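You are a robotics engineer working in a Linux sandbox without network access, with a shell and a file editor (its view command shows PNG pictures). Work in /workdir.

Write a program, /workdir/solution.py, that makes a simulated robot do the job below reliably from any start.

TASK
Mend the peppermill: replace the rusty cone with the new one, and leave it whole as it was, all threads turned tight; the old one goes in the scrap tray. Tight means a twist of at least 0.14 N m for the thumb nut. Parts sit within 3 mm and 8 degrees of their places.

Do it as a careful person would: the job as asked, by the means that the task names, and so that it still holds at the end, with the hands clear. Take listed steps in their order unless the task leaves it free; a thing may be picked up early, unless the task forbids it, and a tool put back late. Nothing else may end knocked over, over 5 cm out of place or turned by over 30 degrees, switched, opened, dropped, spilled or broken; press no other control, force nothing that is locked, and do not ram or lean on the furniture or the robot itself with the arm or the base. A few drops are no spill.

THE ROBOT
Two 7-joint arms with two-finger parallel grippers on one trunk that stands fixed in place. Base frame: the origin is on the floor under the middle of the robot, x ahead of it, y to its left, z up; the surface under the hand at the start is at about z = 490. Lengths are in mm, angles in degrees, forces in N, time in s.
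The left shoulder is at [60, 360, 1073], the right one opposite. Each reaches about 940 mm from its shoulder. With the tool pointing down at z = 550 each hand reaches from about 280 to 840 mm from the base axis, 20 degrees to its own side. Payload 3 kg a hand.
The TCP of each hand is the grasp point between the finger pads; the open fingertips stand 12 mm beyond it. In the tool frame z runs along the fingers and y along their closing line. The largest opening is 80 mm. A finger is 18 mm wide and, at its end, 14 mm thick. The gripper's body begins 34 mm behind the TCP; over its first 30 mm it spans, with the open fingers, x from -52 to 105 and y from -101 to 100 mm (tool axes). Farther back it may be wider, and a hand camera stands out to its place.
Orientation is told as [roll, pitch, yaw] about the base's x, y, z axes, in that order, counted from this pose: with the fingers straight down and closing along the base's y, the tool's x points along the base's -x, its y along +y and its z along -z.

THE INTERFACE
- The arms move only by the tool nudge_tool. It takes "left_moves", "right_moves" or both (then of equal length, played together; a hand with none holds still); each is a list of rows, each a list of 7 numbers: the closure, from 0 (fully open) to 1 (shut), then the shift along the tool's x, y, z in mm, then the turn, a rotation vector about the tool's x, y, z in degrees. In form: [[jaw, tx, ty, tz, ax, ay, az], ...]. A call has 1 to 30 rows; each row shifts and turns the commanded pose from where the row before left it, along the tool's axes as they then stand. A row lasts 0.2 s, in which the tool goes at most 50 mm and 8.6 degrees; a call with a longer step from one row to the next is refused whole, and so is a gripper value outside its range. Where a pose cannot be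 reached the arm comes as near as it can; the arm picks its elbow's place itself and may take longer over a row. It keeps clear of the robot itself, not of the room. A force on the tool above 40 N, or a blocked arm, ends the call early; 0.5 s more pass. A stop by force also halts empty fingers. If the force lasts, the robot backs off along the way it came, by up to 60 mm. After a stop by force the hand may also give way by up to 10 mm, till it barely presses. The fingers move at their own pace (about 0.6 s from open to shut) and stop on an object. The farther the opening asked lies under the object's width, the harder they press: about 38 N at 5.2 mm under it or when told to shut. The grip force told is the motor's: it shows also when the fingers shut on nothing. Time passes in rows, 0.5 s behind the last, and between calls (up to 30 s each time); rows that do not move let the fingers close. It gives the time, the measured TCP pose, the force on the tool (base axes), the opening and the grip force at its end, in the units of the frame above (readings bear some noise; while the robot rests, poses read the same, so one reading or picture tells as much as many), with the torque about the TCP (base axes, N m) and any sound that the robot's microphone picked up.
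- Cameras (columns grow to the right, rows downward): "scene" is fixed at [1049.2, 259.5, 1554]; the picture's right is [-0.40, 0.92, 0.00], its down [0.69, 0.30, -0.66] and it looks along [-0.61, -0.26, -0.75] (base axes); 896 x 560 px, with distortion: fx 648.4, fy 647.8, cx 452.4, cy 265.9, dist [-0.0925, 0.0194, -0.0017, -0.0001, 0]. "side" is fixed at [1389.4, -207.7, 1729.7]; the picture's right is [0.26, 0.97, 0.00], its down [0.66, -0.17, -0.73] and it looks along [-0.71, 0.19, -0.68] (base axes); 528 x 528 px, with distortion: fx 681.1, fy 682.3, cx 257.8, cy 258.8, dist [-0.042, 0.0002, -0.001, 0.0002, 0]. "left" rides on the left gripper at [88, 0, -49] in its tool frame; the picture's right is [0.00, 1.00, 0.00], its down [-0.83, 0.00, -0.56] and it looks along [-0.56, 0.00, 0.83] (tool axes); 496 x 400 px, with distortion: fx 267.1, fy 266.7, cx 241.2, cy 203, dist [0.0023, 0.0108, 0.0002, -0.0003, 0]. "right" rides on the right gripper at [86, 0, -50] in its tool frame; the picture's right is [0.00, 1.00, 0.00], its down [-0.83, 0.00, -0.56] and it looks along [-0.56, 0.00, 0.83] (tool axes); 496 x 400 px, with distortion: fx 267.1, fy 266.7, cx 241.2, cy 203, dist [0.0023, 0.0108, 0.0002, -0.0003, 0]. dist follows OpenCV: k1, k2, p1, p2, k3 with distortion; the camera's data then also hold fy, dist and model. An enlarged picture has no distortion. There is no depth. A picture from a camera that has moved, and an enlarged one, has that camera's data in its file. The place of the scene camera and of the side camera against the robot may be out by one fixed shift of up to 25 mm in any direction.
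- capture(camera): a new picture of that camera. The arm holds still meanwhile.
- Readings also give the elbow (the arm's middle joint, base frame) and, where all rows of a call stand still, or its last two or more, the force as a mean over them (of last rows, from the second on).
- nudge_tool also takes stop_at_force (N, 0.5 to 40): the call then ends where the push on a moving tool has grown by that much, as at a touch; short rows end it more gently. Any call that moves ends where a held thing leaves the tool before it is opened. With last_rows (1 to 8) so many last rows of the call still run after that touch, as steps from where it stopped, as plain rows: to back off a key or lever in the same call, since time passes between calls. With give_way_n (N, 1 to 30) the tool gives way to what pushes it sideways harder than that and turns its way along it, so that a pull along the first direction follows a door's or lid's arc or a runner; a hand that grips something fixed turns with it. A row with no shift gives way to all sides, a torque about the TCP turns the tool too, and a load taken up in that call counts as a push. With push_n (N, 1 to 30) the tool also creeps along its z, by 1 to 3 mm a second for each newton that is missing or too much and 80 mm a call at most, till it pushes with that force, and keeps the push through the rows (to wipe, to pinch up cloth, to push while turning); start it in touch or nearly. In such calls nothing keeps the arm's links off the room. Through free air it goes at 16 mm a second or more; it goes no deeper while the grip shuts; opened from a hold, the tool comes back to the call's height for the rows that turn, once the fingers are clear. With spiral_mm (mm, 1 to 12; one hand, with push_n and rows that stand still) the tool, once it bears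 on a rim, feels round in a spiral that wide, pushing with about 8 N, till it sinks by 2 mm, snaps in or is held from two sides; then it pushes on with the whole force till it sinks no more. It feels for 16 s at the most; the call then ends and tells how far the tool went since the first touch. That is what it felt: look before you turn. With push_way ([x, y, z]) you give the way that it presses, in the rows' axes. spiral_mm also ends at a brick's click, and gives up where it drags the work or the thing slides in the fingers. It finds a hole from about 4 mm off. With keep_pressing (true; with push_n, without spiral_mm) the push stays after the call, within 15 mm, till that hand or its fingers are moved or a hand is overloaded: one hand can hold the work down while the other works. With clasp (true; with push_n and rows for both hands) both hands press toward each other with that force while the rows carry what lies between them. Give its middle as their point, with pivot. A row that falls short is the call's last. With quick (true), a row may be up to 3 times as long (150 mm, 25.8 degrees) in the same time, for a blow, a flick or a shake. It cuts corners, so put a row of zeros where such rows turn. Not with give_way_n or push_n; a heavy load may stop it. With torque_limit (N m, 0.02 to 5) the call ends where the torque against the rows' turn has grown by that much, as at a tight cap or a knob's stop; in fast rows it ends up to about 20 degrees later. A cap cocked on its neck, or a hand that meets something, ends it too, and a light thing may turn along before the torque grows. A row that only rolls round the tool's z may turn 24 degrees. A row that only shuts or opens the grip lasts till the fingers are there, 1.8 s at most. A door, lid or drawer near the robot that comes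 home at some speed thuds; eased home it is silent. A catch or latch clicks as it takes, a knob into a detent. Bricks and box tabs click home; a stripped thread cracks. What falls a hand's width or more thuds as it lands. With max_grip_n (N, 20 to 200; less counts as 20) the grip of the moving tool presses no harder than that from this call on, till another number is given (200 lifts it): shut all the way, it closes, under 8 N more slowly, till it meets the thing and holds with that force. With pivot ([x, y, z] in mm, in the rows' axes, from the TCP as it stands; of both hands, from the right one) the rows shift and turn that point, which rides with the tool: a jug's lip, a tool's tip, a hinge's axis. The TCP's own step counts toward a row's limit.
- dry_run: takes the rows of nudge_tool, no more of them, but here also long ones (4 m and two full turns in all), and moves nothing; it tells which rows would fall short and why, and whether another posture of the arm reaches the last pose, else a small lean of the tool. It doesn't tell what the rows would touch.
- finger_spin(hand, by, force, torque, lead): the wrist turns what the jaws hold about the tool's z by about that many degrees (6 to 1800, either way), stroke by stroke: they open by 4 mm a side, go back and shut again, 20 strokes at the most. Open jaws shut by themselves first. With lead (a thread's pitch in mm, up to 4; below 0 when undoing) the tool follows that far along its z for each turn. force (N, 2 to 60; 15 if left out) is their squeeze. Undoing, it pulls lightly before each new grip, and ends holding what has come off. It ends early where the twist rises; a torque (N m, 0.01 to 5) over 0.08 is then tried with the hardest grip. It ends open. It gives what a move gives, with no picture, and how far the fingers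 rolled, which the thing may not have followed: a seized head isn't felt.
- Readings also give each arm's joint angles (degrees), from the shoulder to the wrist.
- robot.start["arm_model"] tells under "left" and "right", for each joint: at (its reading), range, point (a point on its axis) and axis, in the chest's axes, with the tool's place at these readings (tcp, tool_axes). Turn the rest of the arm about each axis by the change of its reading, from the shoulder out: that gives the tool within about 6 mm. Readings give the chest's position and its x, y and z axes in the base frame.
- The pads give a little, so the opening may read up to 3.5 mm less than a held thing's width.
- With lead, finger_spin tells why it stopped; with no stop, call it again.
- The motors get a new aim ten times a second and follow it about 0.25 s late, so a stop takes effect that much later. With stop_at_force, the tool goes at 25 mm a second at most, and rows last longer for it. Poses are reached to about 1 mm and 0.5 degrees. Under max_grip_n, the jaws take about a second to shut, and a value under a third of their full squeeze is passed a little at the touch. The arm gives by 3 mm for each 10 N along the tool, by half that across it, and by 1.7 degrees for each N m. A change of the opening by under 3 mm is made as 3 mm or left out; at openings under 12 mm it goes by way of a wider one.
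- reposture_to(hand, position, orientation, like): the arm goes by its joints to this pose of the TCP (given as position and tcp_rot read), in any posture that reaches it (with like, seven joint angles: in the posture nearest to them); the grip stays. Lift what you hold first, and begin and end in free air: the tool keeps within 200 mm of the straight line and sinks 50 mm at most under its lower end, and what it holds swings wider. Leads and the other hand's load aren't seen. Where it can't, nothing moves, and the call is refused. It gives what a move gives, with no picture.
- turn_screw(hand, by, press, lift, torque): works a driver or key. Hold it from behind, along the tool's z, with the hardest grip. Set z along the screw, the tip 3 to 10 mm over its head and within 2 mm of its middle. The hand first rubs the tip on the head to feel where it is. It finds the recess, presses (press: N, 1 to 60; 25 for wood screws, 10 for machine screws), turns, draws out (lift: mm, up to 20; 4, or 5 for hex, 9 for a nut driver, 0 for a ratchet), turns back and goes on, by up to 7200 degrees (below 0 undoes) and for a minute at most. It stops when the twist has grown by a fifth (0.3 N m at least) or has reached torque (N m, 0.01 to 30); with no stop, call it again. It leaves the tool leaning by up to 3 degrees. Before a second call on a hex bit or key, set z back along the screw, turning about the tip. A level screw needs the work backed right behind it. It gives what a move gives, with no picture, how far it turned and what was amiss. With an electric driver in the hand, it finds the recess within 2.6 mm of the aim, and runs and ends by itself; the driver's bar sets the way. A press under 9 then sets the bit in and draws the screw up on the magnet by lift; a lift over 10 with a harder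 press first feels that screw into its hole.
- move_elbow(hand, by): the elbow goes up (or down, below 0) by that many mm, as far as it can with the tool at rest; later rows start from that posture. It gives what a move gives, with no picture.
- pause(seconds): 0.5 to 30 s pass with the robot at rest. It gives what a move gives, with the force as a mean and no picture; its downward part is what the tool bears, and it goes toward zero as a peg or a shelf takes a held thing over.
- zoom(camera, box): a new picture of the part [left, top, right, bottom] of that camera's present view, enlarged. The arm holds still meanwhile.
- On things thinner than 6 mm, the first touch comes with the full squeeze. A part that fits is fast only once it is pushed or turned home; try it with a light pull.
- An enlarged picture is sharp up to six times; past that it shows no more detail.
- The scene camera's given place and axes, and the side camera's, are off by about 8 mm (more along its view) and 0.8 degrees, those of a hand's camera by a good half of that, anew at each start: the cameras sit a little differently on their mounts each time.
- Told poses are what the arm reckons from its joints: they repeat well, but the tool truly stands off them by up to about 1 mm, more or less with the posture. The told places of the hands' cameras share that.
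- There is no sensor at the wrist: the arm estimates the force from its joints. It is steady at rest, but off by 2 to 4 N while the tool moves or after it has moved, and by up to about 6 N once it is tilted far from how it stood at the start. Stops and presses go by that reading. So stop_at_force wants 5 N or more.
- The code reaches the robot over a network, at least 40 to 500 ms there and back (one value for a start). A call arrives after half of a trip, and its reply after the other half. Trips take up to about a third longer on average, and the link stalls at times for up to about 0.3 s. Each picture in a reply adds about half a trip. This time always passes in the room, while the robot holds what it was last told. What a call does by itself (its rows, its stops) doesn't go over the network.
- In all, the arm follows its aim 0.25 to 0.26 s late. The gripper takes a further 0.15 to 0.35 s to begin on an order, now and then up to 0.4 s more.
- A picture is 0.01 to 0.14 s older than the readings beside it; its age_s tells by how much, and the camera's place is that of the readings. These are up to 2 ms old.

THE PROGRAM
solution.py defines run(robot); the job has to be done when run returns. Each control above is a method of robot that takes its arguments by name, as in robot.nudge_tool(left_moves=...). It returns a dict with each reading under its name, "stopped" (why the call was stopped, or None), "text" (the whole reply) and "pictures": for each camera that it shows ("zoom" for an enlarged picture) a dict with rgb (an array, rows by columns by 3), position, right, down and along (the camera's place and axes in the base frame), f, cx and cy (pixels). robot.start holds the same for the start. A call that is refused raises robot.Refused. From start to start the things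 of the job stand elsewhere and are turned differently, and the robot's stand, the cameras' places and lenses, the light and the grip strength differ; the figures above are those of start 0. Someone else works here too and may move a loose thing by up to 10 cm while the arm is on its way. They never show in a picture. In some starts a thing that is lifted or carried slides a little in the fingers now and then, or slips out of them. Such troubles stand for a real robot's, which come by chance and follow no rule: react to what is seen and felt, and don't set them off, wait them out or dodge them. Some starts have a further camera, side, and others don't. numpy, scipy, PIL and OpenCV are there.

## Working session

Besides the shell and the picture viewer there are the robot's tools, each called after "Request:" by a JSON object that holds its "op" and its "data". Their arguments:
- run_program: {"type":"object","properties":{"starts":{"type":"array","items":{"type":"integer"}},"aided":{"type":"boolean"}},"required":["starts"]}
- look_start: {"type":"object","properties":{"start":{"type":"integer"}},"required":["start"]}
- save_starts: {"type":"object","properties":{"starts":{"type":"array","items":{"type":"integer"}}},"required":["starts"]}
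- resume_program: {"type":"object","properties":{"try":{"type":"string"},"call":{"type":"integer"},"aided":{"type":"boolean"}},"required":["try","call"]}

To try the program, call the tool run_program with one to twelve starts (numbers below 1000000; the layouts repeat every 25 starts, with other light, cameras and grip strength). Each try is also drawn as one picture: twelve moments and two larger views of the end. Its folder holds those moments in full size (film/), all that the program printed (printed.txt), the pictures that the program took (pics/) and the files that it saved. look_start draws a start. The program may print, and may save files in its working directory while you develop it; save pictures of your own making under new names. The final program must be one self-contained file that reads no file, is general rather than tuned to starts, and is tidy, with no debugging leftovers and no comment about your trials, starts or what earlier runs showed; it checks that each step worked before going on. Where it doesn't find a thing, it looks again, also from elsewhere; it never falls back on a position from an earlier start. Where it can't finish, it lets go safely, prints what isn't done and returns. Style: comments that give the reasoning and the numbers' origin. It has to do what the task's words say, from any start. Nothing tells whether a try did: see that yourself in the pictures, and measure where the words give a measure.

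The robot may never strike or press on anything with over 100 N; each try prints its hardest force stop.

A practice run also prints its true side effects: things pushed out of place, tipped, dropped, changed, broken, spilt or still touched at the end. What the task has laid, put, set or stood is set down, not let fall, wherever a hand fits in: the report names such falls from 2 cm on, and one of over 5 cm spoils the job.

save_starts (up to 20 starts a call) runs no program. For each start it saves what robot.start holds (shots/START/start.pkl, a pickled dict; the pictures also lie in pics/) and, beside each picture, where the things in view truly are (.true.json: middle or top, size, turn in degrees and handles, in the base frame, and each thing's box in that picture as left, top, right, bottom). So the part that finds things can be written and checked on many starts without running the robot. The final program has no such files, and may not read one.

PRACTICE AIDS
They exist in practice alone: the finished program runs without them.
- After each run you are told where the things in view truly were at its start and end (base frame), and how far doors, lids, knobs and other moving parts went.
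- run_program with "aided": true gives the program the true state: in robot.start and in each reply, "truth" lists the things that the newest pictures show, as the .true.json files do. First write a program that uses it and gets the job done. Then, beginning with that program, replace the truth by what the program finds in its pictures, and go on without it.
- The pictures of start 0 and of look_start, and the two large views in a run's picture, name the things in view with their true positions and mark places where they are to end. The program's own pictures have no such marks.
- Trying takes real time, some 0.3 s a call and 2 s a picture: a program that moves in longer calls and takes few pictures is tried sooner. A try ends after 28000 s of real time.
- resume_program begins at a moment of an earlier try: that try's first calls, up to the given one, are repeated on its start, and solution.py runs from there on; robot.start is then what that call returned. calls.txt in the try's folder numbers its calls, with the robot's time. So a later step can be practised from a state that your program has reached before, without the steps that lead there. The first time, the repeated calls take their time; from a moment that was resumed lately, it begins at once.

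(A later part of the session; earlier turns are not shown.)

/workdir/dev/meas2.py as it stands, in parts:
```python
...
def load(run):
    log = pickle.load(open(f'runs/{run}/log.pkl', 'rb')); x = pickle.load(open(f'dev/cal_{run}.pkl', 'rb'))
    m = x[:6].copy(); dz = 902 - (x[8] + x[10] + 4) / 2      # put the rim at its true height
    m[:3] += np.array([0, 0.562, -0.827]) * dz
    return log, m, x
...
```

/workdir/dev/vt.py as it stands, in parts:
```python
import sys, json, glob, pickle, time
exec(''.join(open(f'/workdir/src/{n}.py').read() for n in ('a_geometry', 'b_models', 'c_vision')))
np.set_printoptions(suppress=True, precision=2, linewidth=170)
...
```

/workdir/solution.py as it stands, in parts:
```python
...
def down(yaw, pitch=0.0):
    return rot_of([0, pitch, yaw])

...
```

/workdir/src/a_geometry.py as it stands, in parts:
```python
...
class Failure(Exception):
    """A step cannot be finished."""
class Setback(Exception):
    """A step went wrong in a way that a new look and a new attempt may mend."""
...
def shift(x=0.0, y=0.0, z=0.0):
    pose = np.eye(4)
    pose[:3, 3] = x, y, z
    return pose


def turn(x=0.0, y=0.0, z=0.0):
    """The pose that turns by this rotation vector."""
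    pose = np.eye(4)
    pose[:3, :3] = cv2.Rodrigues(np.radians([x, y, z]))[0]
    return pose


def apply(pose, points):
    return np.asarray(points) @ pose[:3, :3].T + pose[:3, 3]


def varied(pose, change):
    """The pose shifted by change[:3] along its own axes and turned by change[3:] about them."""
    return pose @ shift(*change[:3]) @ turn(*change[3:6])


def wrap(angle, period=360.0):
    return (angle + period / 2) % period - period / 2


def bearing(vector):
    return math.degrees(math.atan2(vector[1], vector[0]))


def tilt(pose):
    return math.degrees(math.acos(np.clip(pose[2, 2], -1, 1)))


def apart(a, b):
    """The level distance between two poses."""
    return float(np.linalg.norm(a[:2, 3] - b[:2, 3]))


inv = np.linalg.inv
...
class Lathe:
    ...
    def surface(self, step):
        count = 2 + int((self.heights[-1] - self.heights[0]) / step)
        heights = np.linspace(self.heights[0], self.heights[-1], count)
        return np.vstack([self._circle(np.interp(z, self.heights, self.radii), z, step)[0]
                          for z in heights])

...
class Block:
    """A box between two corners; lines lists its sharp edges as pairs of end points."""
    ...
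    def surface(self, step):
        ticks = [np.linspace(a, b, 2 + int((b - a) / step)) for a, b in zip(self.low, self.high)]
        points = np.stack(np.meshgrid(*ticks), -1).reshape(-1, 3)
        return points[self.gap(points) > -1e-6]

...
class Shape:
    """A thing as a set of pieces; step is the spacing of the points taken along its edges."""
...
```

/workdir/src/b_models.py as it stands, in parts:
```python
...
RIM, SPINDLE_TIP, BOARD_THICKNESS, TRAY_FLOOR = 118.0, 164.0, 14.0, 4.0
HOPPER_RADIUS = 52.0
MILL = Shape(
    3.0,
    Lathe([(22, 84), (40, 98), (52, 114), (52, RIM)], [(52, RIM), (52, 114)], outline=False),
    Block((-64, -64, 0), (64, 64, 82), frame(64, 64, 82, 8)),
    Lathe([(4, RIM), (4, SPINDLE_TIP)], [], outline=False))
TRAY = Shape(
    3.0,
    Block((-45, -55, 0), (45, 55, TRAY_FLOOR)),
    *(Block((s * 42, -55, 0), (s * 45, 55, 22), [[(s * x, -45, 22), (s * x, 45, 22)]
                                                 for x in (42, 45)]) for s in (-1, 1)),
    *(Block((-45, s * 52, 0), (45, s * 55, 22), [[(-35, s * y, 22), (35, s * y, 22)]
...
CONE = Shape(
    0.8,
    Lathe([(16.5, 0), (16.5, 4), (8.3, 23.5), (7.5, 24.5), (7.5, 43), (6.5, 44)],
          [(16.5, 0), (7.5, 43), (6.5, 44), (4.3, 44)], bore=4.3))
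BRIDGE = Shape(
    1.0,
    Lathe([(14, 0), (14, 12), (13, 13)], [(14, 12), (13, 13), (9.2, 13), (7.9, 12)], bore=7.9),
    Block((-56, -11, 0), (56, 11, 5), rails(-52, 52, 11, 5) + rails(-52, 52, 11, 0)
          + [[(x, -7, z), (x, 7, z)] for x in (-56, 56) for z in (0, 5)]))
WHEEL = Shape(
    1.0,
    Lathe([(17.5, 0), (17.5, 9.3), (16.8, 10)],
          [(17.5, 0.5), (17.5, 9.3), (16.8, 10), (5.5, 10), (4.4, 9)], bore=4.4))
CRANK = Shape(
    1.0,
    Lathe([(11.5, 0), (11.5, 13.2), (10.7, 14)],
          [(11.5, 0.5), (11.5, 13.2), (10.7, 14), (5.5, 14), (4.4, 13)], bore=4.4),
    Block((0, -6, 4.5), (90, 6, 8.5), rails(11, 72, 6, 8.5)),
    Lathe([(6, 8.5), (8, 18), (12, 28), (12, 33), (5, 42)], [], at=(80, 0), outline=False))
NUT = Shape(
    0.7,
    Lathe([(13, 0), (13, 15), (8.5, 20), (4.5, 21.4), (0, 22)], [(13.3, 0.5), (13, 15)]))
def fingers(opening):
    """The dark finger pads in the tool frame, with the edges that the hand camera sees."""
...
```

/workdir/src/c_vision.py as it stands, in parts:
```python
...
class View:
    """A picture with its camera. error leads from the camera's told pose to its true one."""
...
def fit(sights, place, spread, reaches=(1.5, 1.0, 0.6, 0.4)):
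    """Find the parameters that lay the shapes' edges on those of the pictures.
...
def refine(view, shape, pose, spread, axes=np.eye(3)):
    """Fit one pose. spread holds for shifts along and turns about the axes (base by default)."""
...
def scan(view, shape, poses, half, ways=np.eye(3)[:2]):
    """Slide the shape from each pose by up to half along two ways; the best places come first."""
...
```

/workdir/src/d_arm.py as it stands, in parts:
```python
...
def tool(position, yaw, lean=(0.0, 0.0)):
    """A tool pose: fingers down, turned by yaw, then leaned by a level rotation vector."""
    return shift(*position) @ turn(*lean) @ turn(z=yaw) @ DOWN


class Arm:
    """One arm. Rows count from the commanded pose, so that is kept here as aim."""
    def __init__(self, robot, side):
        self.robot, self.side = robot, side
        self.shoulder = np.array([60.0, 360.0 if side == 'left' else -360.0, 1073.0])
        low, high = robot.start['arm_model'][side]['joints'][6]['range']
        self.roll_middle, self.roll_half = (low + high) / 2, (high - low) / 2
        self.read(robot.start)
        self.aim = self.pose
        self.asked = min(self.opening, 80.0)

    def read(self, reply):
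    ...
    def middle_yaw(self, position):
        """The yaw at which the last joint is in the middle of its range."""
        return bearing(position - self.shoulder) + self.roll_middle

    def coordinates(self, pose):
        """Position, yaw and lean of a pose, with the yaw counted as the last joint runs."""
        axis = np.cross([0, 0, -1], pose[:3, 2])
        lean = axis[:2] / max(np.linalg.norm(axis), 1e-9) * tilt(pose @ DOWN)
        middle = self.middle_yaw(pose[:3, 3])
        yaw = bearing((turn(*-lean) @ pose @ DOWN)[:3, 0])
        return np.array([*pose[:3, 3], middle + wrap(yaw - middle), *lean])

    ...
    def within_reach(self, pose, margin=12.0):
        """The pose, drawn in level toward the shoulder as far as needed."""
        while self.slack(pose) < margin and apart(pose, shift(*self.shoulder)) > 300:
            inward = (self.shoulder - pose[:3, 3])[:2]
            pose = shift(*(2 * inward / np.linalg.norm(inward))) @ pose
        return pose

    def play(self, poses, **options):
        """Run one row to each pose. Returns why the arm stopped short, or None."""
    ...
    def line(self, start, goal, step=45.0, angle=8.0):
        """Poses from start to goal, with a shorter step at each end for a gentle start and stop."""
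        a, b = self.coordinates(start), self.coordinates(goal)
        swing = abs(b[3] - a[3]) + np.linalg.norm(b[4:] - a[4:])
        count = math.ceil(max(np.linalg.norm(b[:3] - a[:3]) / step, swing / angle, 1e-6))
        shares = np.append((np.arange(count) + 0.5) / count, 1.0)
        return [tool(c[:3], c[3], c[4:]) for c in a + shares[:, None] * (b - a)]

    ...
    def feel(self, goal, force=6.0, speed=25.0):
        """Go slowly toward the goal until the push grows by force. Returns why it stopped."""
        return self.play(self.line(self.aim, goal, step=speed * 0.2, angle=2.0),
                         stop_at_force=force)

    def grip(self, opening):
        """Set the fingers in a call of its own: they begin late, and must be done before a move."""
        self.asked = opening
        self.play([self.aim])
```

View /workdir/shots/8/pics/000_scene.png

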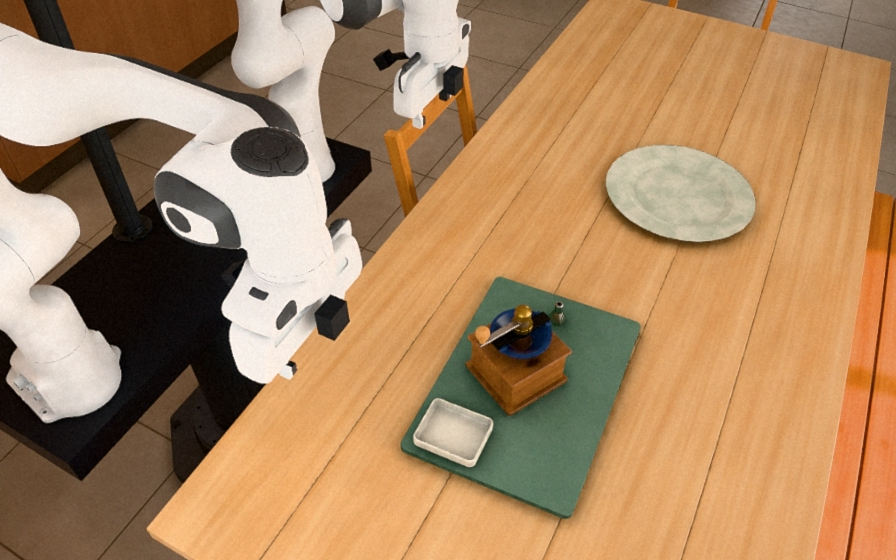

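```bash
cd /workdir && python3 - <<'EOF'
import re
s = open('src/d_arm.py').read()
s = s.replace("robot.start['arm_model'][side]['joints'][6]['range']", "robot.start['arm_model'][side]['range'][6]")
open('src/d_arm.py','w').write(s)
EOF
cat > src/b2_parts.py <<'EOF'


def finger_blocks(opening):
    """The whole fingers in the tool frame; they thicken outward toward the palm."""
    return [Block((-half, side * opening / 2, z0), (half, side * (opening / 2 + thick), z1))
            for side in (-1, 1) for half, thick, z0, z1 in ((9, 15, -6, 12), (11, 27, -34, -6))]


# The rest of the hand, each part grown by 6 mm for safety: palm, cameras on both sides, wrist.
PALM = Shape(2.0, Block((-38, -107, -110), (38, 107, -28)), Block((-58, -30, -110), (113, 30, -28)),
             Block((-80, -30, -110), (0, 30, -46)), Block((-90, -90, -180), (90, 90, -105)))
BOARD = Shape(10.0, Block((-215, -150, 0), (215, 150, BOARD_THICKNESS)))


@dataclass(eq=False)
class Thing:
    name: str
    shape: Shape
    rests: list           # the ways it lies on a level surface, as (pose, period of its yaw)
    seat: float = 0.0     # the height of its foot in the mill
    grip: float = 0.0     # the TCP's height over its foot
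    width: float = 0.0    # where the pads hold it
    skews: tuple = ()     # the tool's yaws against its x axis that leave the fingers room


UPRIGHT = np.eye(4)
ANY = tuple(range(0, 360, 15))
# A fallen cone lies on the rim of its skirt and the end of its neck, 104 degrees from upright.
CONE_RESTS = [(UPRIGHT, 0), (shift(z=17) @ turn(y=104), 360)]
# The fingertips stand 12 mm beyond the TCP and are kept 1.5 mm or more over the part's foot.
# Bridge and cones are held higher, so that the palm stays over the spindle's tip.
nut = Thing('thumb nut', NUT, [(UPRIGHT, 0)], 156.0, 13.5, 26.0, ANY)
crank = Thing('crank', CRANK, [(shift(z=1.2) @ turn(y=6), 360)], 142.0, 13.5, 23.0, (0, -20, 20))
wheel = Thing('setting wheel', WHEEL, [(UPRIGHT, 0)], 132.0, 13.5, 35.0, ANY)
bridge = Thing('bridge', BRIDGE, [(UPRIGHT, 180)], RIM, 14.5, 28.0, (0, 180))
old_cone = Thing('rusty cone', CONE, CONE_RESTS, 88.0, 45.0, 15.0, ANY)
new_cone = Thing('new cone', CONE, CONE_RESTS, 88.0, 45.0, 15.0, ANY)
tray = Thing('scrap tray', TRAY, [(UPRIGHT, 180)])
PITCH = 1.25   # of the spindle's M8 thread
EOF
cat >> src/c_vision.py <<'EOF'


def blue_bowls(view):
    """Where the mill's blue hopper may be, as rough middles of its rim; the largest comes first."""
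    red, green, blue = np.moveaxis(cv2.blur(view.rgb, (3, 3)) + 6.0, -1, 0)
    mask = ((blue > 1.3 * green) & (blue > 1.6 * red)).astype(np.uint8)
    mask = cv2.morphologyEx(mask, cv2.MORPH_OPEN, np.ones((3, 3)))
    count, labels, stats, middles = cv2.connectedComponentsWithStats(mask)
    found = []
    for label in sorted(range(1, count), key=lambda k: -stats[k, cv2.CC_STAT_AREA])[:3]:
        if stats[label, cv2.CC_STAT_AREA] < 60:
            break
        # Bridge and crank cut the bowl into several patches.
        near = np.linalg.norm(middles - middles[label], axis=1) < stats[label, 2:4].max()
        rows, columns = np.nonzero(near[labels] & (labels > 0))
        rays = np.c_[(np.c_[columns, rows] - view.centre) / view.focal, np.ones(len(rows))]
        rays /= np.linalg.norm(rays, axis=1, keepdims=True)
        # Seen head-on from any side, the bowl is as wide as its rim, which gives its distance.
        facing = Rotation.align_vectors([[0, 0, 1]], [rays.mean(axis=0)])[0]
        rays = facing.apply(rays)
        middle, radius = cv2.minEnclosingCircle((rays[:, :2] / rays[:, 2:]).astype(np.float32))
        local = facing.inv().apply([*middle, 1.0]) * HOPPER_RADIUS / radius
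        found.append(apply(view.pose, local))
    return found
EOF
cat > src/e_eyes.py <<'EOF'


# ------------------------------------------------------------------------- seeing and getting about

FOUND = 0.45   # the share of a model's edges that has to show for a thing to count as found
LOOK_HEIGHT = RIM + 120.0   # the TCP over the mill's foot for a look: any held part clears the tip


class Bench:
    """What is known of the things on the table, and the looks and paths that go with it."""

    def __init__(self, robot):
        self.robot = robot
        self.arm = Arm(robot, 'left')
        self.lens = View(robot.start['pictures']['left'])
        self.mount = inv(self.arm.pose) @ self.lens.told
        self.error = np.eye(4)
        self.mill = self.board = None
        self.stack = {}    # the parts on the spindle, each with its yaw against the mill
        self.loose = {}    # the things on the table, each with its pose
        self.held = None   # the part in the fingers
        self.hold = None   # its pose in the tool frame

    def seat(self, part, yaw=None):
        return self.mill @ shift(z=part.seat) @ turn(z=self.stack[part] if yaw is None else yaw)

    def things(self, but=()):
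        """Shape and pose of everything that stands on the table or sits on the spindle."""
        known = [(part.shape, self.seat(part)) for part in self.stack if part not in but]
        known += [(thing.shape, pose) for thing, pose in self.loose.items() if thing not in but]
        return known + [(shape, pose) for shape, pose in ((MILL, self.mill), (BOARD, self.board))
                        if pose is not None and shape not in but]

    def table(self):
        return self.mill[2, 3] - BOARD_THICKNESS

    def clearance(self, pose, opening, but=(), load=True):
        """The least gap between the hand at this pose, with its load, and anything else."""
        points = [PALM.points] + [block.surface(6.0) for block in finger_blocks(opening)]
        if self.held and load:
            points.append(apply(self.hold, self.held.shape.points))
        points = apply(pose, np.vstack(points))
        return min([points[:, 2].min() - self.table()]
                   + [shape.gap(apply(inv(at), points)).min() for shape, at in self.things(but)])

    def move(self, *goals):
        self.heed(self.arm.move(*goals))

    def heed(self, stopped):
        """After a move that had to run to its end."""
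        self.check_fingers()
        if stopped:
            raise Setback(f'the arm was stopped: {stopped}')

    def check_fingers(self):
        if self.held and self.arm.opening < self.held.width - 5:
            part, self.held = self.held, None
            self.loose[part] = self.arm.pose @ self.hold
            self.loose[part][2, 3] = self.table()
            raise Setback(f'the {part.name} slipped out of the fingers')

    def travel(self, goal):
        """Up, across and down. It crosses as low as is safe, so that a slip would fall little."""
        ends = (self.arm.aim, goal)
        opening = max(self.arm.opening, self.arm.asked)
        lowest = max(pose[2, 3] for pose in ends)
        for height in np.arange(lowest, max(lowest, self.mill[2, 3] + 280) + 1, 15):
            a, b = (self.arm.within_reach(shift(z=height - pose[2, 3]) @ pose, 0) for pose in ends)
            if all(self.clearance(pose, opening) > 10 for pose in self.arm.line(a, b, step=20)):
                break
        self.move(a, b, goal)

    def look(self, points, margin, but=()):
        """An enlarged picture that shows these points and margin mm around them."""
        local = apply(inv(self.arm.pose @ self.mount @ self.error), points)
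        pixels = self.lens.pixels(local)
        extra = margin * self.lens.focal[0] / max(local[:, 2].mean(), 50.0)
        low = np.clip(pixels.min(axis=0) - extra, 0, self.lens.limit)
        high = np.clip(pixels.max(axis=0) + extra, 0, self.lens.limit)
        # The box keeps the picture's proportions, and more than six times shows nothing new.
        half = self.lens.limit / 2 * np.clip(((high - low) / self.lens.limit).max(), 1 / 6, 1)
        middle = np.clip((low + high) / 2, half, self.lens.limit - half)
        box = np.round([*(middle - half), *(middle + half)]).astype(int).tolist()
        view = View(self.robot.zoom(camera='left', box=box)['pictures']['zoom'], self.error)
        view.screens = [(Shape(4.0, *finger_blocks(self.arm.opening)), self.arm.pose)]
        view.screens += [(shape, pose) for shape, pose in self.things(but) if shape is not BOARD]
        if self.held and self.held not in but:
            view.screens.append((self.held.shape, self.arm.pose @ self.hold))
        return view

    def vantage(self, point, height, swing=0.0):
        """A tool pose from which the camera, 88 mm behind the TCP, sees the point well."""
        yaw = bearing(point - self.arm.shoulder) + swing
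        return self.arm.within_reach(tool(point + [0, 0, height], yaw))

    # ----- the mill

    def spot_mill(self, view, height=None):
        """The mill's pose from its blue bowl and its edges; its yaw is good up to quarter turns."""
        best = (0.0, None)
        eye = view.pose[:3, 3]
        for rim in blue_bowls(view):
            if height is None:
                stretches = np.arange(0.92, 1.13, 0.02)
            else:
                stretches = [(height + RIM - eye[2]) / (rim[2] - eye[2])]
            poses = [shift(*(eye + (rim - eye) * stretch)) @ shift(z=-RIM) @ turn(z=yaw)
                     for stretch in stretches for yaw in range(0, 90, 5)]
            spread = [5, 5, 10 if height is None else 0.3, 0.1, 0.1, 5]
            best = max(best, locate(view, MILL, poses, 9, spread, tries=5), key=lambda hit: hit[0])
        return best[1] if best[0] > 0.35 else None

    def first_sight(self):
        """Find the mill from high up: where the cameras first showed blue, else all over."""
        height = self.arm.pose[2, 3]
        guesses = [rim for picture in self.robot.start['pictures'].values()
                   for rim in blue_bowls(View(picture))[:1]]
        guesses = [rim for rim in guesses if 300 < rim[0] < 1100 and abs(rim[1]) < 700]
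        for x, y, *_ in guesses + [(x, y) for x in (700, 500) for y in (150, -100, 400)]:
            self.move(self.arm.within_reach(tool((x - 60, y, height), 0)))
            picture = self.robot.capture(camera='left')['pictures']['left']
            for rim in blue_bowls(View(picture)):
                view = self.look([rim - [0, 0, 20]], 115)
                pose = self.spot_mill(view)
                if pose is not None:
                    return view, pose
        raise Failure('the mill was not found')

    def calibrate(self):
        """Find the mill and, together with it, how the camera truly sits on the hand.

        The camera may be 12 mm off its told place, and a bore leaves a play of 0.4 mm. Views of
        the mill from three sides show the level part of that error and the camera's turn; the
        finger pads show the part along the fingers.
        """
        view, pose = self.first_sight()
        self.mill = pose
        views, poses = [view], [pose]
        for swing in (0, 130, -130):
            over = self.mill[:3, 3] + [0, 0, LOOK_HEIGHT + 15]
            self.travel(self.arm.within_reach(tool(over, self.arm.middle_yaw(over) + swing)))
            view = self.look(self.mill_top(), 25, but=[MILL])
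            pose = self.spot_mill(view)
            if pose is None or apart(pose, self.mill) > 35:
                raise Setback('the mill was not where it had been seen')
            views.append(view)
            poses.append(pose)

        # A first guess: the shift of the camera that makes the views agree on the mill's place.
        rows = [np.c_[np.eye(3), -view.told[:3, :3]] for view in views] + [np.eye(6)[3:] / 20]
        guess = np.linalg.lstsq(np.vstack(rows), np.concatenate([p[:3, 3] for p in poses]
                                                                + [np.zeros(3)]), rcond=None)[0]
        mill, error = shift(*guess[:3]) @ turn(z=bearing(pose[:3, 0])), shift(*guess[3:])
        sights = [(view, MILL) for view in views]
        spread = [8, 8, 8, 0.7, 0.7, 0.7, 8, 8, 8, 0.02, 0.02, 3]

        def place(x):
            camera = inv(varied(error, x[:6]))
            return [camera @ (inv(view.told) @ varied(mill, x[6:]) if shape is MILL
                              else inv(self.mount)) for view, shape in sights]

        x, _ = fit(sights, place, spread, (4, 3, 2, 1, 0.6))
        mill, error = varied(mill, x[6:]), varied(error, x[:6])

        self.error = error
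        self.travel(self.arm.within_reach(tool(over, self.arm.middle_yaw(over))))
        rises = []
        for opening in (20.0, 40.0):
            self.arm.grip(opening)
            pads = fingers(self.arm.opening)
            view = self.look(apply(self.arm.pose, pads.points), 14)
            view.screens = []
            starts = [shift(z=dz) @ self.arm.pose for dz in np.arange(-14, 14.1, 0.5)]
            share, pose = locate(view, pads, starts, 1.5, [1, 1, 3, 0.1, 0.1, 0.1])
            if share < FOUND:
                raise Setback('the finger pads were not seen')
            rises.append(pose[2, 3] - self.arm.pose[2, 3])
            sights.append((view, pads))
        # Pads that seem too high mean a camera, and with it a mill, that lie lower.
        lower = shift(z=-np.mean(rises))
        mill, error = lower @ mill, inv(view.told) @ lower @ view.told @ error
        x, share = fit(sights, place, spread)
        if share < FOUND:
            raise Setback('the views of the mill disagree')
        self.mill, self.error = self.level(varied(mill, x[6:])), varied(error, x[:6])

    @staticmethod
    def level(pose):
        return shift(*pose[:3, 3]) @ turn(z=bearing(pose[:3, 0]))

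    def mill_top(self):
        return apply(self.mill, [(x, y, 82) for x in (-64, 64) for y in (-64, 64)]
                     + [(0, 0, SPINDLE_TIP + 14)])

    def see_mill(self):
        """Renew the mill's pose from where the hand is. Returns the picture."""
        view = self.look(self.mill_top(), 3, but=[MILL])
        poses = [self.mill @ turn(z=yaw) for yaw in (0, -4, 4, -8, 8, -12, 12)]
        share, pose = locate(view, MILL, poses, 5, [3, 3, 0.3, 0.05, 0.05, 5], tries=2)
        if share < FOUND:
            self.find_mill_again()
            raise Setback('the mill had been moved')
        self.mill = self.level(pose)
        return view

    def find_mill_again(self):
        self.move(self.arm.within_reach(shift(z=self.mill[2, 3] + 300 - self.arm.aim[2, 3])
                                        @ self.arm.aim))
        for swing in (0, -100, 70):
            self.travel(self.vantage(self.mill[:3, 3], 330, swing))
            view = self.look([self.mill[:3, 3] + [0, 0, RIM]], 200, but=[MILL, *self.stack])
            pose = self.spot_mill(view, self.mill[2, 3])
            if pose is not None:
                old = bearing(self.mill[:3, 0])
                self.mill = shift(*pose[:3, 3]) @ turn(z=old + wrap(bearing(pose[:3, 0]) - old, 90))
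                return
        raise Failure('the mill was not found again')

    def see_yaw(self, view, part, yaws):
        """The yaw of the bridge or the crank on the spindle, as (share of edges found, yaw)."""
        screens, view.screens = view.screens, [s for s in view.screens if s[0] is not part.shape]
        view.screens.append((MILL, self.mill))
        poses = [self.seat(part, yaw) @ turn(y=2 if part is crank else 0) for yaw in yaws]
        share, pose = locate(view, part.shape, poses, 0.5, [0.4, 0.4, 0.5, 2, 2, 4])
        view.screens = screens
        return share, bearing((inv(self.mill) @ pose)[:3, 0])

    # ----- the table

    def survey(self):
        """Find the green board, and map the bare table top between it and the robot."""
        x, y, top = self.mill[:3, 3]
        self.travel(tool((x - 230, y + 40, top + 380), 0))
        view = View(self.robot.capture(camera='left')['pictures']['left'], self.error)
        cell, origin = 4.0, np.array([x - 400, y - 480])
        grid = origin + cell * np.stack(np.meshgrid(np.arange(190), np.arange(240)), -1)

        def colours(height):
            return np.log(view.colours(np.dstack([grid, 0 * grid[..., 0] + height])) + 4)

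        red, green, blue = np.moveaxis(colours(top), -1, 0)
        mask = ((green - red > 0.15) & (green - blue > -0.1)).astype(np.uint8)
        patches = cv2.findContours(cv2.morphologyEx(mask, cv2.MORPH_OPEN, np.ones((3, 3))),
                                   cv2.RETR_EXTERNAL, cv2.CHAIN_APPROX_NONE)[0]
        patches = [patch for patch in patches if cv2.contourArea(patch) * cell**2 > 4000]
        if not patches:
            raise Setback('the board was not seen')
        middle, sides, yaw = cv2.minAreaRect(np.vstack(patches))
        self.board = (shift(*(origin + cell * np.array(middle)), self.table())
                      @ turn(z=yaw if sides[0] > sides[1] else yaw + 90))

        # Bare wood is what looks like the strip just around the board; its grooves are narrow.
        colour = cv2.medianBlur(colours(self.table()), 5)
        gap = BOARD.gap(apply(inv(self.board), np.dstack([grid, 0 * red + top - 1])))
        unlike = colour - np.median(colour[(gap > 20) & (gap < 60)], axis=0)
        wood = ((abs(unlike[..., 0] - unlike[..., 1]) < 0.12) & (abs(unlike[..., 1]) < 0.4)
                & (abs(unlike[..., 1] - unlike[..., 2]) < 0.25) & (gap > 0))
        room = cell * cv2.distanceTransform(np.pad(wood, 1).astype(np.uint8), cv2.DIST_L2, 3)
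        self.bare = lambda points: map_coordinates(
            room, ((points[:, :2] - origin) / cell + 1).T[::-1], order=1)
        self.spots = sorted(grid[::4, ::4][room[1:-1:4, 1:-1:4] > 40],
                            key=lambda spot: np.linalg.norm(spot - [x, y]))

    # ----- loose things

    def floors(self, point):
        """The heights on which a thing may rest near a point."""
        gap = BOARD.gap(apply(inv(self.board), [*point[:2], self.table() + 7]))
        return [height for height, there in ((self.mill[2, 3], gap < 30), (self.table(), gap >= -7))
                if there]

    def see_close(self, thing, pose, half):
        """The thing's pose within half mm of this one, from an enlarged picture, or None."""
        rest, period = min(thing.rests, key=lambda rest: abs(tilt(rest[0]) - tilt(pose)))
        view = self.look(apply(pose, thing.shape.points), half, but=[thing])
        yaw = bearing((pose @ inv(rest))[:3, 0])
        poses = [shift(*pose[:2, 3], floor) @ turn(z=yaw + swing) @ rest
                 for floor in self.floors(pose[:3, 3])
                 for swing in (np.arange(-16, 17, 4) if period else [0])]
        lean = 2.0 if period else 0.3
        share, pose = locate(view, thing.shape, poses, half, [5, 5, 0.5, lean, lean, 5])
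        return pose if share > FOUND else None

    def search(self, thing, around, radius):
        """Look for a thing tile by tile, nearest first; then once more from another side."""
        tile, cell = 200.0, 50.0
        ticks = tile * np.arange(-3, 4)
        tiles = sorted((np.array([x, y]) for x in ticks for y in ticks
                        if math.hypot(x, y) < radius + tile / 2), key=np.linalg.norm)
        cells = np.arange(-tile / 2 + cell / 2, tile / 2, cell)
        self.loose.pop(thing, None)
        for swing, offset in itertools.product((0, -110), tiles):
            middle = np.array([*(around[:2] + offset), self.mill[2, 3]])
            if not 300 < apart(shift(*middle), shift(*self.arm.shoulder)) < 950:
                continue
            self.travel(self.vantage(middle, 270, swing))
            corners = middle + [(x, y, 0) for x in (-tile / 2, tile / 2)
                                for y in (-tile / 2, tile / 2)]
            view = self.look(corners, thing.shape.size)
            for rest, period in thing.rests:
                poses = [shift(x, y, floor) @ turn(z=yaw) @ rest
                         for x in middle[0] + cells for y in middle[1] + cells
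                         for floor in self.floors((x, y)) for yaw in range(0, period or 1, 12)]
                hits = [refine(view, thing.shape, pose, [5, 5, 1, 1, 1, 8])
                        for pose in scan(view, thing.shape, poses, cell / 2)[:8]]
                hits = [hit for hit in hits if all(apart(hit[1], at) > 12
                                                   for _, at in self.things(but=[BOARD]))]
                share, pose = max(hits, key=lambda hit: hit[0], default=(0.0, None))
                pose = self.see_close(thing, pose, 8) if share > FOUND else None
                if pose is not None:
                    self.loose[thing] = pose
                    return
        raise Failure(f'the {thing.name} was not found')
EOF
cat > dev/debug.py <<'EOF'


# =========================================================================== dev logging
import pickle, time as _time
np.set_printoptions(suppress=True, precision=2, linewidth=200)
LOG = []; STATE = dict(t=0.0, calls=0, truth={})
NAMES = {id(MILL): 'MILL', id(TRAY): 'TRAY', id(CONE): 'CONE', id(BRIDGE): 'BRIDGE', id(WHEEL): 'WHEEL', id(CRANK): 'CRANK', id(NUT): 'NUT', id(BOARD): 'BOARD'}
def _p(p): return '[%.2f %.2f %.2f y%.1f t%.1f]' % (*p[:3, 3], bearing(p[:3, 0]), tilt(p))
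def say(*a): print('%d|%.0f' % (STATE['calls'], STATE['t']), *a)
class Spy:
    def __init__(s, robot): s.r = robot; s.start = robot.start; s.Refused = robot.Refused
    def __getattr__(s, k):
        f = getattr(s.r, k)
        def call(**kw):
            r = f(**kw); STATE['calls'] += 1; STATE['t'] = r.get('time_s', STATE['t']); STATE['reply'] = r
            for o in r.get('truth') or []:
                if isinstance(o, dict) and 'centre' in o: STATE['truth'][o['name']] = o
            if k == 'nudge_tool':
                extra = [l for l in r['text'].split('\n') if not l.startswith(('left_', 'right_', 'chest', 'time_s', 'left joints', 'right joints'))]
                rows = kw.get('left_moves') or kw.get('right_moves')
                say(' N%d' % len(rows), {a: b for a, b in kw.items() if not a.endswith('moves')} or '', r['left_position'], r['left_tcp_rot'], 'F', r['left_wrist_force'], 'Tz', r['left_wrist_torque'][2], 'o', r['left_opening'], r['left_gripper_force'], extra or '')
            return r
        return call
_vinit = View.__init__
def _vi(s, picture, error=np.eye(4)):
    _vinit(s, picture, error); s.picture, s.error, s.call = picture, error, STATE['calls']
View.__init__ = _vi
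def record(tag, view, shape, pose, share, **kw):
    pic = dict(view.picture); pic['rgb'] = cv2.imencode('.png', pic['rgb'])[1]
    b = STATE.get('bench')
    LOG.append(dict(tag=tag, call=view.call, pic=pic, error=view.error, shape=NAMES.get(id(shape), 'PADS'), pose=pose, share=share,
                    screens=[(NAMES.get(id(s), 'FINGERS'), p) for s, p in view.screens], tool=b.arm.pose.copy(), opening=b.arm.opening, truth=dict(STATE['truth']), **kw))
_locate = locate
def locate(view, shape, poses, *a, **kw):
    import sys
    t = _time.time(); share, pose = _locate(view, shape, poses, *a, **kw); who = sys._getframe(1).f_code.co_name
    say('SEE', who, NAMES.get(id(shape), 'PADS'), '%.2f' % share, _p(pose), '%.1fs' % (_time.time() - t)); record(who, view, shape, pose, share)
    return share, pose
_binit = Bench.__init__
def _bi(s, robot): _binit(s, robot); STATE['bench'] = s
Bench.__init__ = _bi
_sinit = Setback.__init__
def _si(s, *a): _sinit(s, *a); say('SETBACK', *a)
Setback.__init__ = _si
_amove = Arm.move
def _am(s, *g):
    r = _amove(s, *g); d = inv(g[-1]) @ s.pose
    if np.linalg.norm(d[:3, 3]) > 0.7 or tilt(d) > 0.4: say('RESID', d[:3, 3], round(tilt(d), 2))
    return r
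Arm.move = _am
def wrapped(fn):
    def run(robot):
        import traceback
        try: fn(Spy(robot))
        except Exception: traceback.print_exc(file=__import__('sys').stdout)
        finally: pickle.dump(LOG, open('log.pkl', 'wb'))
    return run
EOF
cat > dev/p1.py <<'EOF'

def probe(robot):
    FOUND_ = 0.2; globals()['FOUND'] = FOUND_
    o = Arm(robot, 'right'); o.move(shift(-100, -230, 0) @ o.aim)
    b = Bench(robot); b.calibrate(); A = b.arm
    say('CAL', b.error[:3, 3], Rotation.from_matrix(b.error[:3, :3]).as_rotvec(degrees=True), _p(b.mill), STATE['truth'].get('thumb nut'))
    STATE['cal'] = b.error
    def around(tag, shape, pose, hs, yaws=(130, 40, -50, -140), pts=None, m=4):
        for h, sw in zip(itertools.cycle(hs), yaws):
            p = pose[:3, 3] + [0, 0, h]; A.move(A.within_reach(tool(p, A.middle_yaw(p) + sw)))
            v = b.look(apply(pose, shape.points) if pts is None else pts, m, but=[MILL]); record(tag, v, shape, pose, 0)
    around('multi', MILL, b.mill, (240, 300), pts=b.mill_top())
    ty = STATE['truth']['mill crank']['yaw']; b.mill = shift(*b.mill[:3, 3]) @ turn(z=ty + wrap(bearing(b.mill[:3, 0]) - ty, 90))
    b.survey(); say('BOARD', _p(b.board), len(b.spots), b.spots[:3], STATE['truth'].get('green work board'))
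    T = STATE['truth']
    tr = shift(*T['scrap tray']['centre'][:2], b.mill[2, 3]) @ turn(z=T['scrap tray']['yaw'] + 90)
    A.move(tool(tr[:3, 3] + [-60, 0, 330], 0)); around('multi', TRAY, tr, (250, 270), m=10)
    cn = shift(*T['new cone']['centre'][:2], b.mill[2, 3]); A.move(tool(cn[:3, 3] + [-60, 0, 300], 0)); around('multi', CONE, cn, (215,), m=6)
    c = b.mill[:3, 3]; mid = A.middle_yaw(c); A.grip(38); z = c[2] + nut.seat + nut.grip
    A.move(tool(c + [0, 0, 250], mid - 150))
    for k in range(8):
        A.move(tool([*c[:2], z], mid - 150)); A.grip(0)
        A.play([tool([*c[:2], z + a / 360 * PITCH], mid - 150 + a) for a in np.linspace(0, 300, 14)[1:]]); z += 300 / 360 * PITCH
        if k in (2, 5, 6):
            top = A.aim; say('PULL', k); A.play([top] * 3); r = A.feel(shift(z=6 if k > 2 else 10) @ top, 6 if k > 2 else 25, 10); A.play([A.aim] * 3); say('PULLED', r, A.pose[2, 3] - top[2, 3]); A.move(top)
        if k < 7:
            A.grip(38); A.play([tool([*c[:2], z], mid + 150 - a) for a in np.linspace(0, 300, 14)[1:]])
    spots = {nut: (c[0] - 240, c[1] + 290), crank: (c[0] - 240, c[1] - 60), wheel: (c[0] - 240, c[1] + 60), bridge: (c[0] - 240, c[1] + 170), old_cone: (c[0] - 130, c[1] + 370)}
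    for part in (nut, crank, wheel, bridge, old_cone):
        if part is not nut:
            A.grip(part.width + 14); A.move(tool(c + [0, 0, 238], ty)); b.see_mill(); c = b.mill[:3, 3]
            yaw = T['mill crank']['yaw'] if part is crank else bearing(b.mill[:3, 0])
            g = tool(c + [0, 0, part.seat + part.grip], yaw); A.move(shift(z=50) @ g)
            record('onmill', b.look(apply(b.seat(part, 0), CONE.points), 8), part.shape, shift(*(c + [0, 0, part.seat])) @ turn(z=yaw), 0)
            A.feel(g, 8); A.grip(0)
        hold = inv(A.pose) @ shift(*(A.pose[:3, 3] - [0, 0, part.grip])) @ turn(z=A.coordinates(A.pose)[3])
        A.feel(shift(z=c[2] + SPINDLE_TIP + 15 + part.grip - A.aim[2, 3]) @ A.aim, 10)
        pts = apply(A.pose @ hold, part.shape.points[np.hypot(*part.shape.points[:, :2].T) < 20])
        record('hand', b.look(pts, 5), part.shape, A.pose @ hold, 0)
        yaw = -90
        g = tool([*spots[part], b.table() + part.grip], yaw); A.move(shift(z=A.aim[2, 3] - g[2, 3]) @ g, shift(z=12) @ g)
        record('hand', b.look(apply(A.pose @ hold, part.shape.points), 5), part.shape, A.pose @ hold, 0)
        A.feel(shift(z=-5) @ g, 6, 10); say('CONTACT', part.name, A.pose[2, 3] - g[2, 3]); pose = A.pose @ hold; pose[2, 3] = b.table()
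        A.grip(60); A.move(shift(z=70) @ g)
        around('multi', part.shape, pose, (90, 110) if part is not old_cone else (110, 130), yaws=(-140, -50, 40, 130))
        A.move(shift(z=1030 - A.aim[2, 3]) @ A.aim)
    A.move(tool(c + [0, 0, 250], 0)); around('bare', MILL, b.mill, (238,), pts=b.mill_top())
run = wrapped(probe)
EOF
cat > dev/build.sh <<'EOF'
#!/bin/bash
cd /workdir; cat src/a_geometry.py src/b_models.py src/b2_parts.py src/c_vision.py src/d_arm.py src/e_eyes.py $(ls src/f_job.py 2>/dev/null) "$@" > solution.py; python3 -m py_compile solution.py && wc -l solution.py
EOF
chmod +x dev/build.sh; dev/build.sh dev/debug.py dev/p1.py
sed -i "s/('a_geometry', 'b_models', 'c_vision')/('a_geometry', 'b_models', 'b2_parts', 'c_vision', 'd_arm', 'e_eyes')/" dev/vt.py
cat > dev/t2.py <<'EOF'
exec(open('/workdir/dev/vt.py').read())
for n in list(range(26)):
    s = pickle.load(open(f'/workdir/shots/{n}/start.pkl', 'rb'))
    T = [o for o in json.load(open(f'/workdir/shots/{n}/pics/000_scene.true.json'))['things'] if o['name'] == 'thumb nut'][0]['centre']
    print(n, [(k, (r - [T[0], T[1], 902]).round().astype(int).tolist()) for k, p in s['pictures'].items() for r in blue_bowls(View(p))[:1]])
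EOF
python3 dev/t2.py
```

```text
989 solution.py
0 [('scene', [-4, -9, -23]), ('right', [9, 16, -27]), ('left', [-8, -3, -5]), ('side', [-30, 5, -47])]
1 [('scene', [-15, 6, -31]), ('right', [292, 328, -315]), ('left', [-1, -1, -13]), ('side', [-51, 65, -129])]
2 [('scene', [-20, -48, -53]), ('right', [111, 109, -103]), ('left', [14, -11, -16]), ('side', [-3, 5, -26])]
3 [('scene', [-2, -6, -16]), ('right', [265, 291, -332]), ('left', [6, -2, -21]), ('side', [-25, 34, -57])]
4 [('scene', [1, 5, -32]), ('right', [16, 22, -31]), ('left', [23, -20, -41]), ('side', [-34, 34, -56])]
5 [('scene', [30, 5, 0]), ('right', [70, 142, -135]), ('left', [4, -8, -8]), ('side', [162, -20, 168])]
6 [('scene', [-18, 8, -13]), ('right', [247, 153, -300]), ('left', [7, -9, -15]), ('side', [-29, -8, -38])]
7 [('scene', [-9, -4, -22]), ('right', [147, 148, -231]), ('left', [-2, 1, -8]), ('side', [-13, -8, -26])]
8 [('scene', [-14, 39, -68]), ('right', [259, 257, -302]), ('left', [-7, -1, 3]), ('side', [6, -3, -28])]
9 [('scene', [3, -17, -45]), ('right', [290, 306, -325]), ('left', [8, -13, -20]), ('side', [-17, -14, -10])]
10 [('scene', [-15, 8, -25]), ('right', [36, 43, -56]), ('left', [20, -13, -24]), ('side', [-9, -13, -27])]
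11 [('scene', [2, 13, -30]), ('right', [441, 529, -428]), ('left', [1, -7, -19]), ('side', [18, -12, -35])]
12 [('scene', [11, 2, -25]), ('right', [390, 671, -582]), ('left', [1, -13, -22]), ('side', [5, -12, -41])]
13 [('scene', [0, 11, -35]), ('right', [245, 381, -336]), ('left', [-4, -11, -8]), ('side', [-12, -7, -27])]
14 [('scene', [-23, 38, -35]), ('right', [11, 21, -20]), ('left', [-8, 0, -2]), ('side', [-6, 8, -15])]
15 [('scene', [-3, -15, -20]), ('right', [111, 255, -267]), ('left', [16, -10, -24]), ('side', [5, -23, -33])]
16 [('scene', [3, 11, -22]), ('left', [12, -2, -15]), ('side', [-20, 14, -38])]
17 [('scene', [-40, 18, -16]), ('right', [83, 260, -326]), ('left', [7, -6, -15]), ('side', [71, 145, -99])]
18 [('scene', [3, -4, -29]), ('right', [499, 612, -693]), ('left', [-5, -8, -21]), ('side', [17, -15, -30])]
19 [('scene', [6, -26, -12]), ('right', [1, 15, -10]), ('left', [0, -5, -12]), ('side', [-7, -7, -14])]
20 [('scene', [-12, 19, -21]), ('right', [406, 457, -362]), ('left', [9, -7, -20]), ('side', [-13, -30, -51])]
21 [('scene', [-17, 12, -19]), ('right', [160, 115, -156]), ('left', [-7, -6, -1]), ('side', [-25, -21, -32])]
22 [('scene', [-5, -2, -15]), ('right', [31, 46, -42]), ('left', [783, -657, -652]), ('side', [-12, -32, -32])]
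23 [('scene', [15, -10, -7]), ('right', [85, 72, -115]), ('left', [908, -111, -737]), ('side', [-13, 24, -54])]
24 [('scene', [1, 30, -5]), ('right', [5, 21, -30]), ('left', [4, -2, -5]), ('side', [-41, -26, -90])]
25 [('scene', [-29, 20, -38]), ('right', [0, 6, -18]), ('left', [-4, -3, -6]), ('side', [-13, 6, -24])]
```

```bash
cd /workdir && sed -i 's/np.arange(0.92, 1.13, 0.02)/np.arange(0.86, 1.07, 0.02)/' src/e_eyes.py && dev/build.sh dev/debug.py dev/p1.py
```

```text
989 solution.py
```

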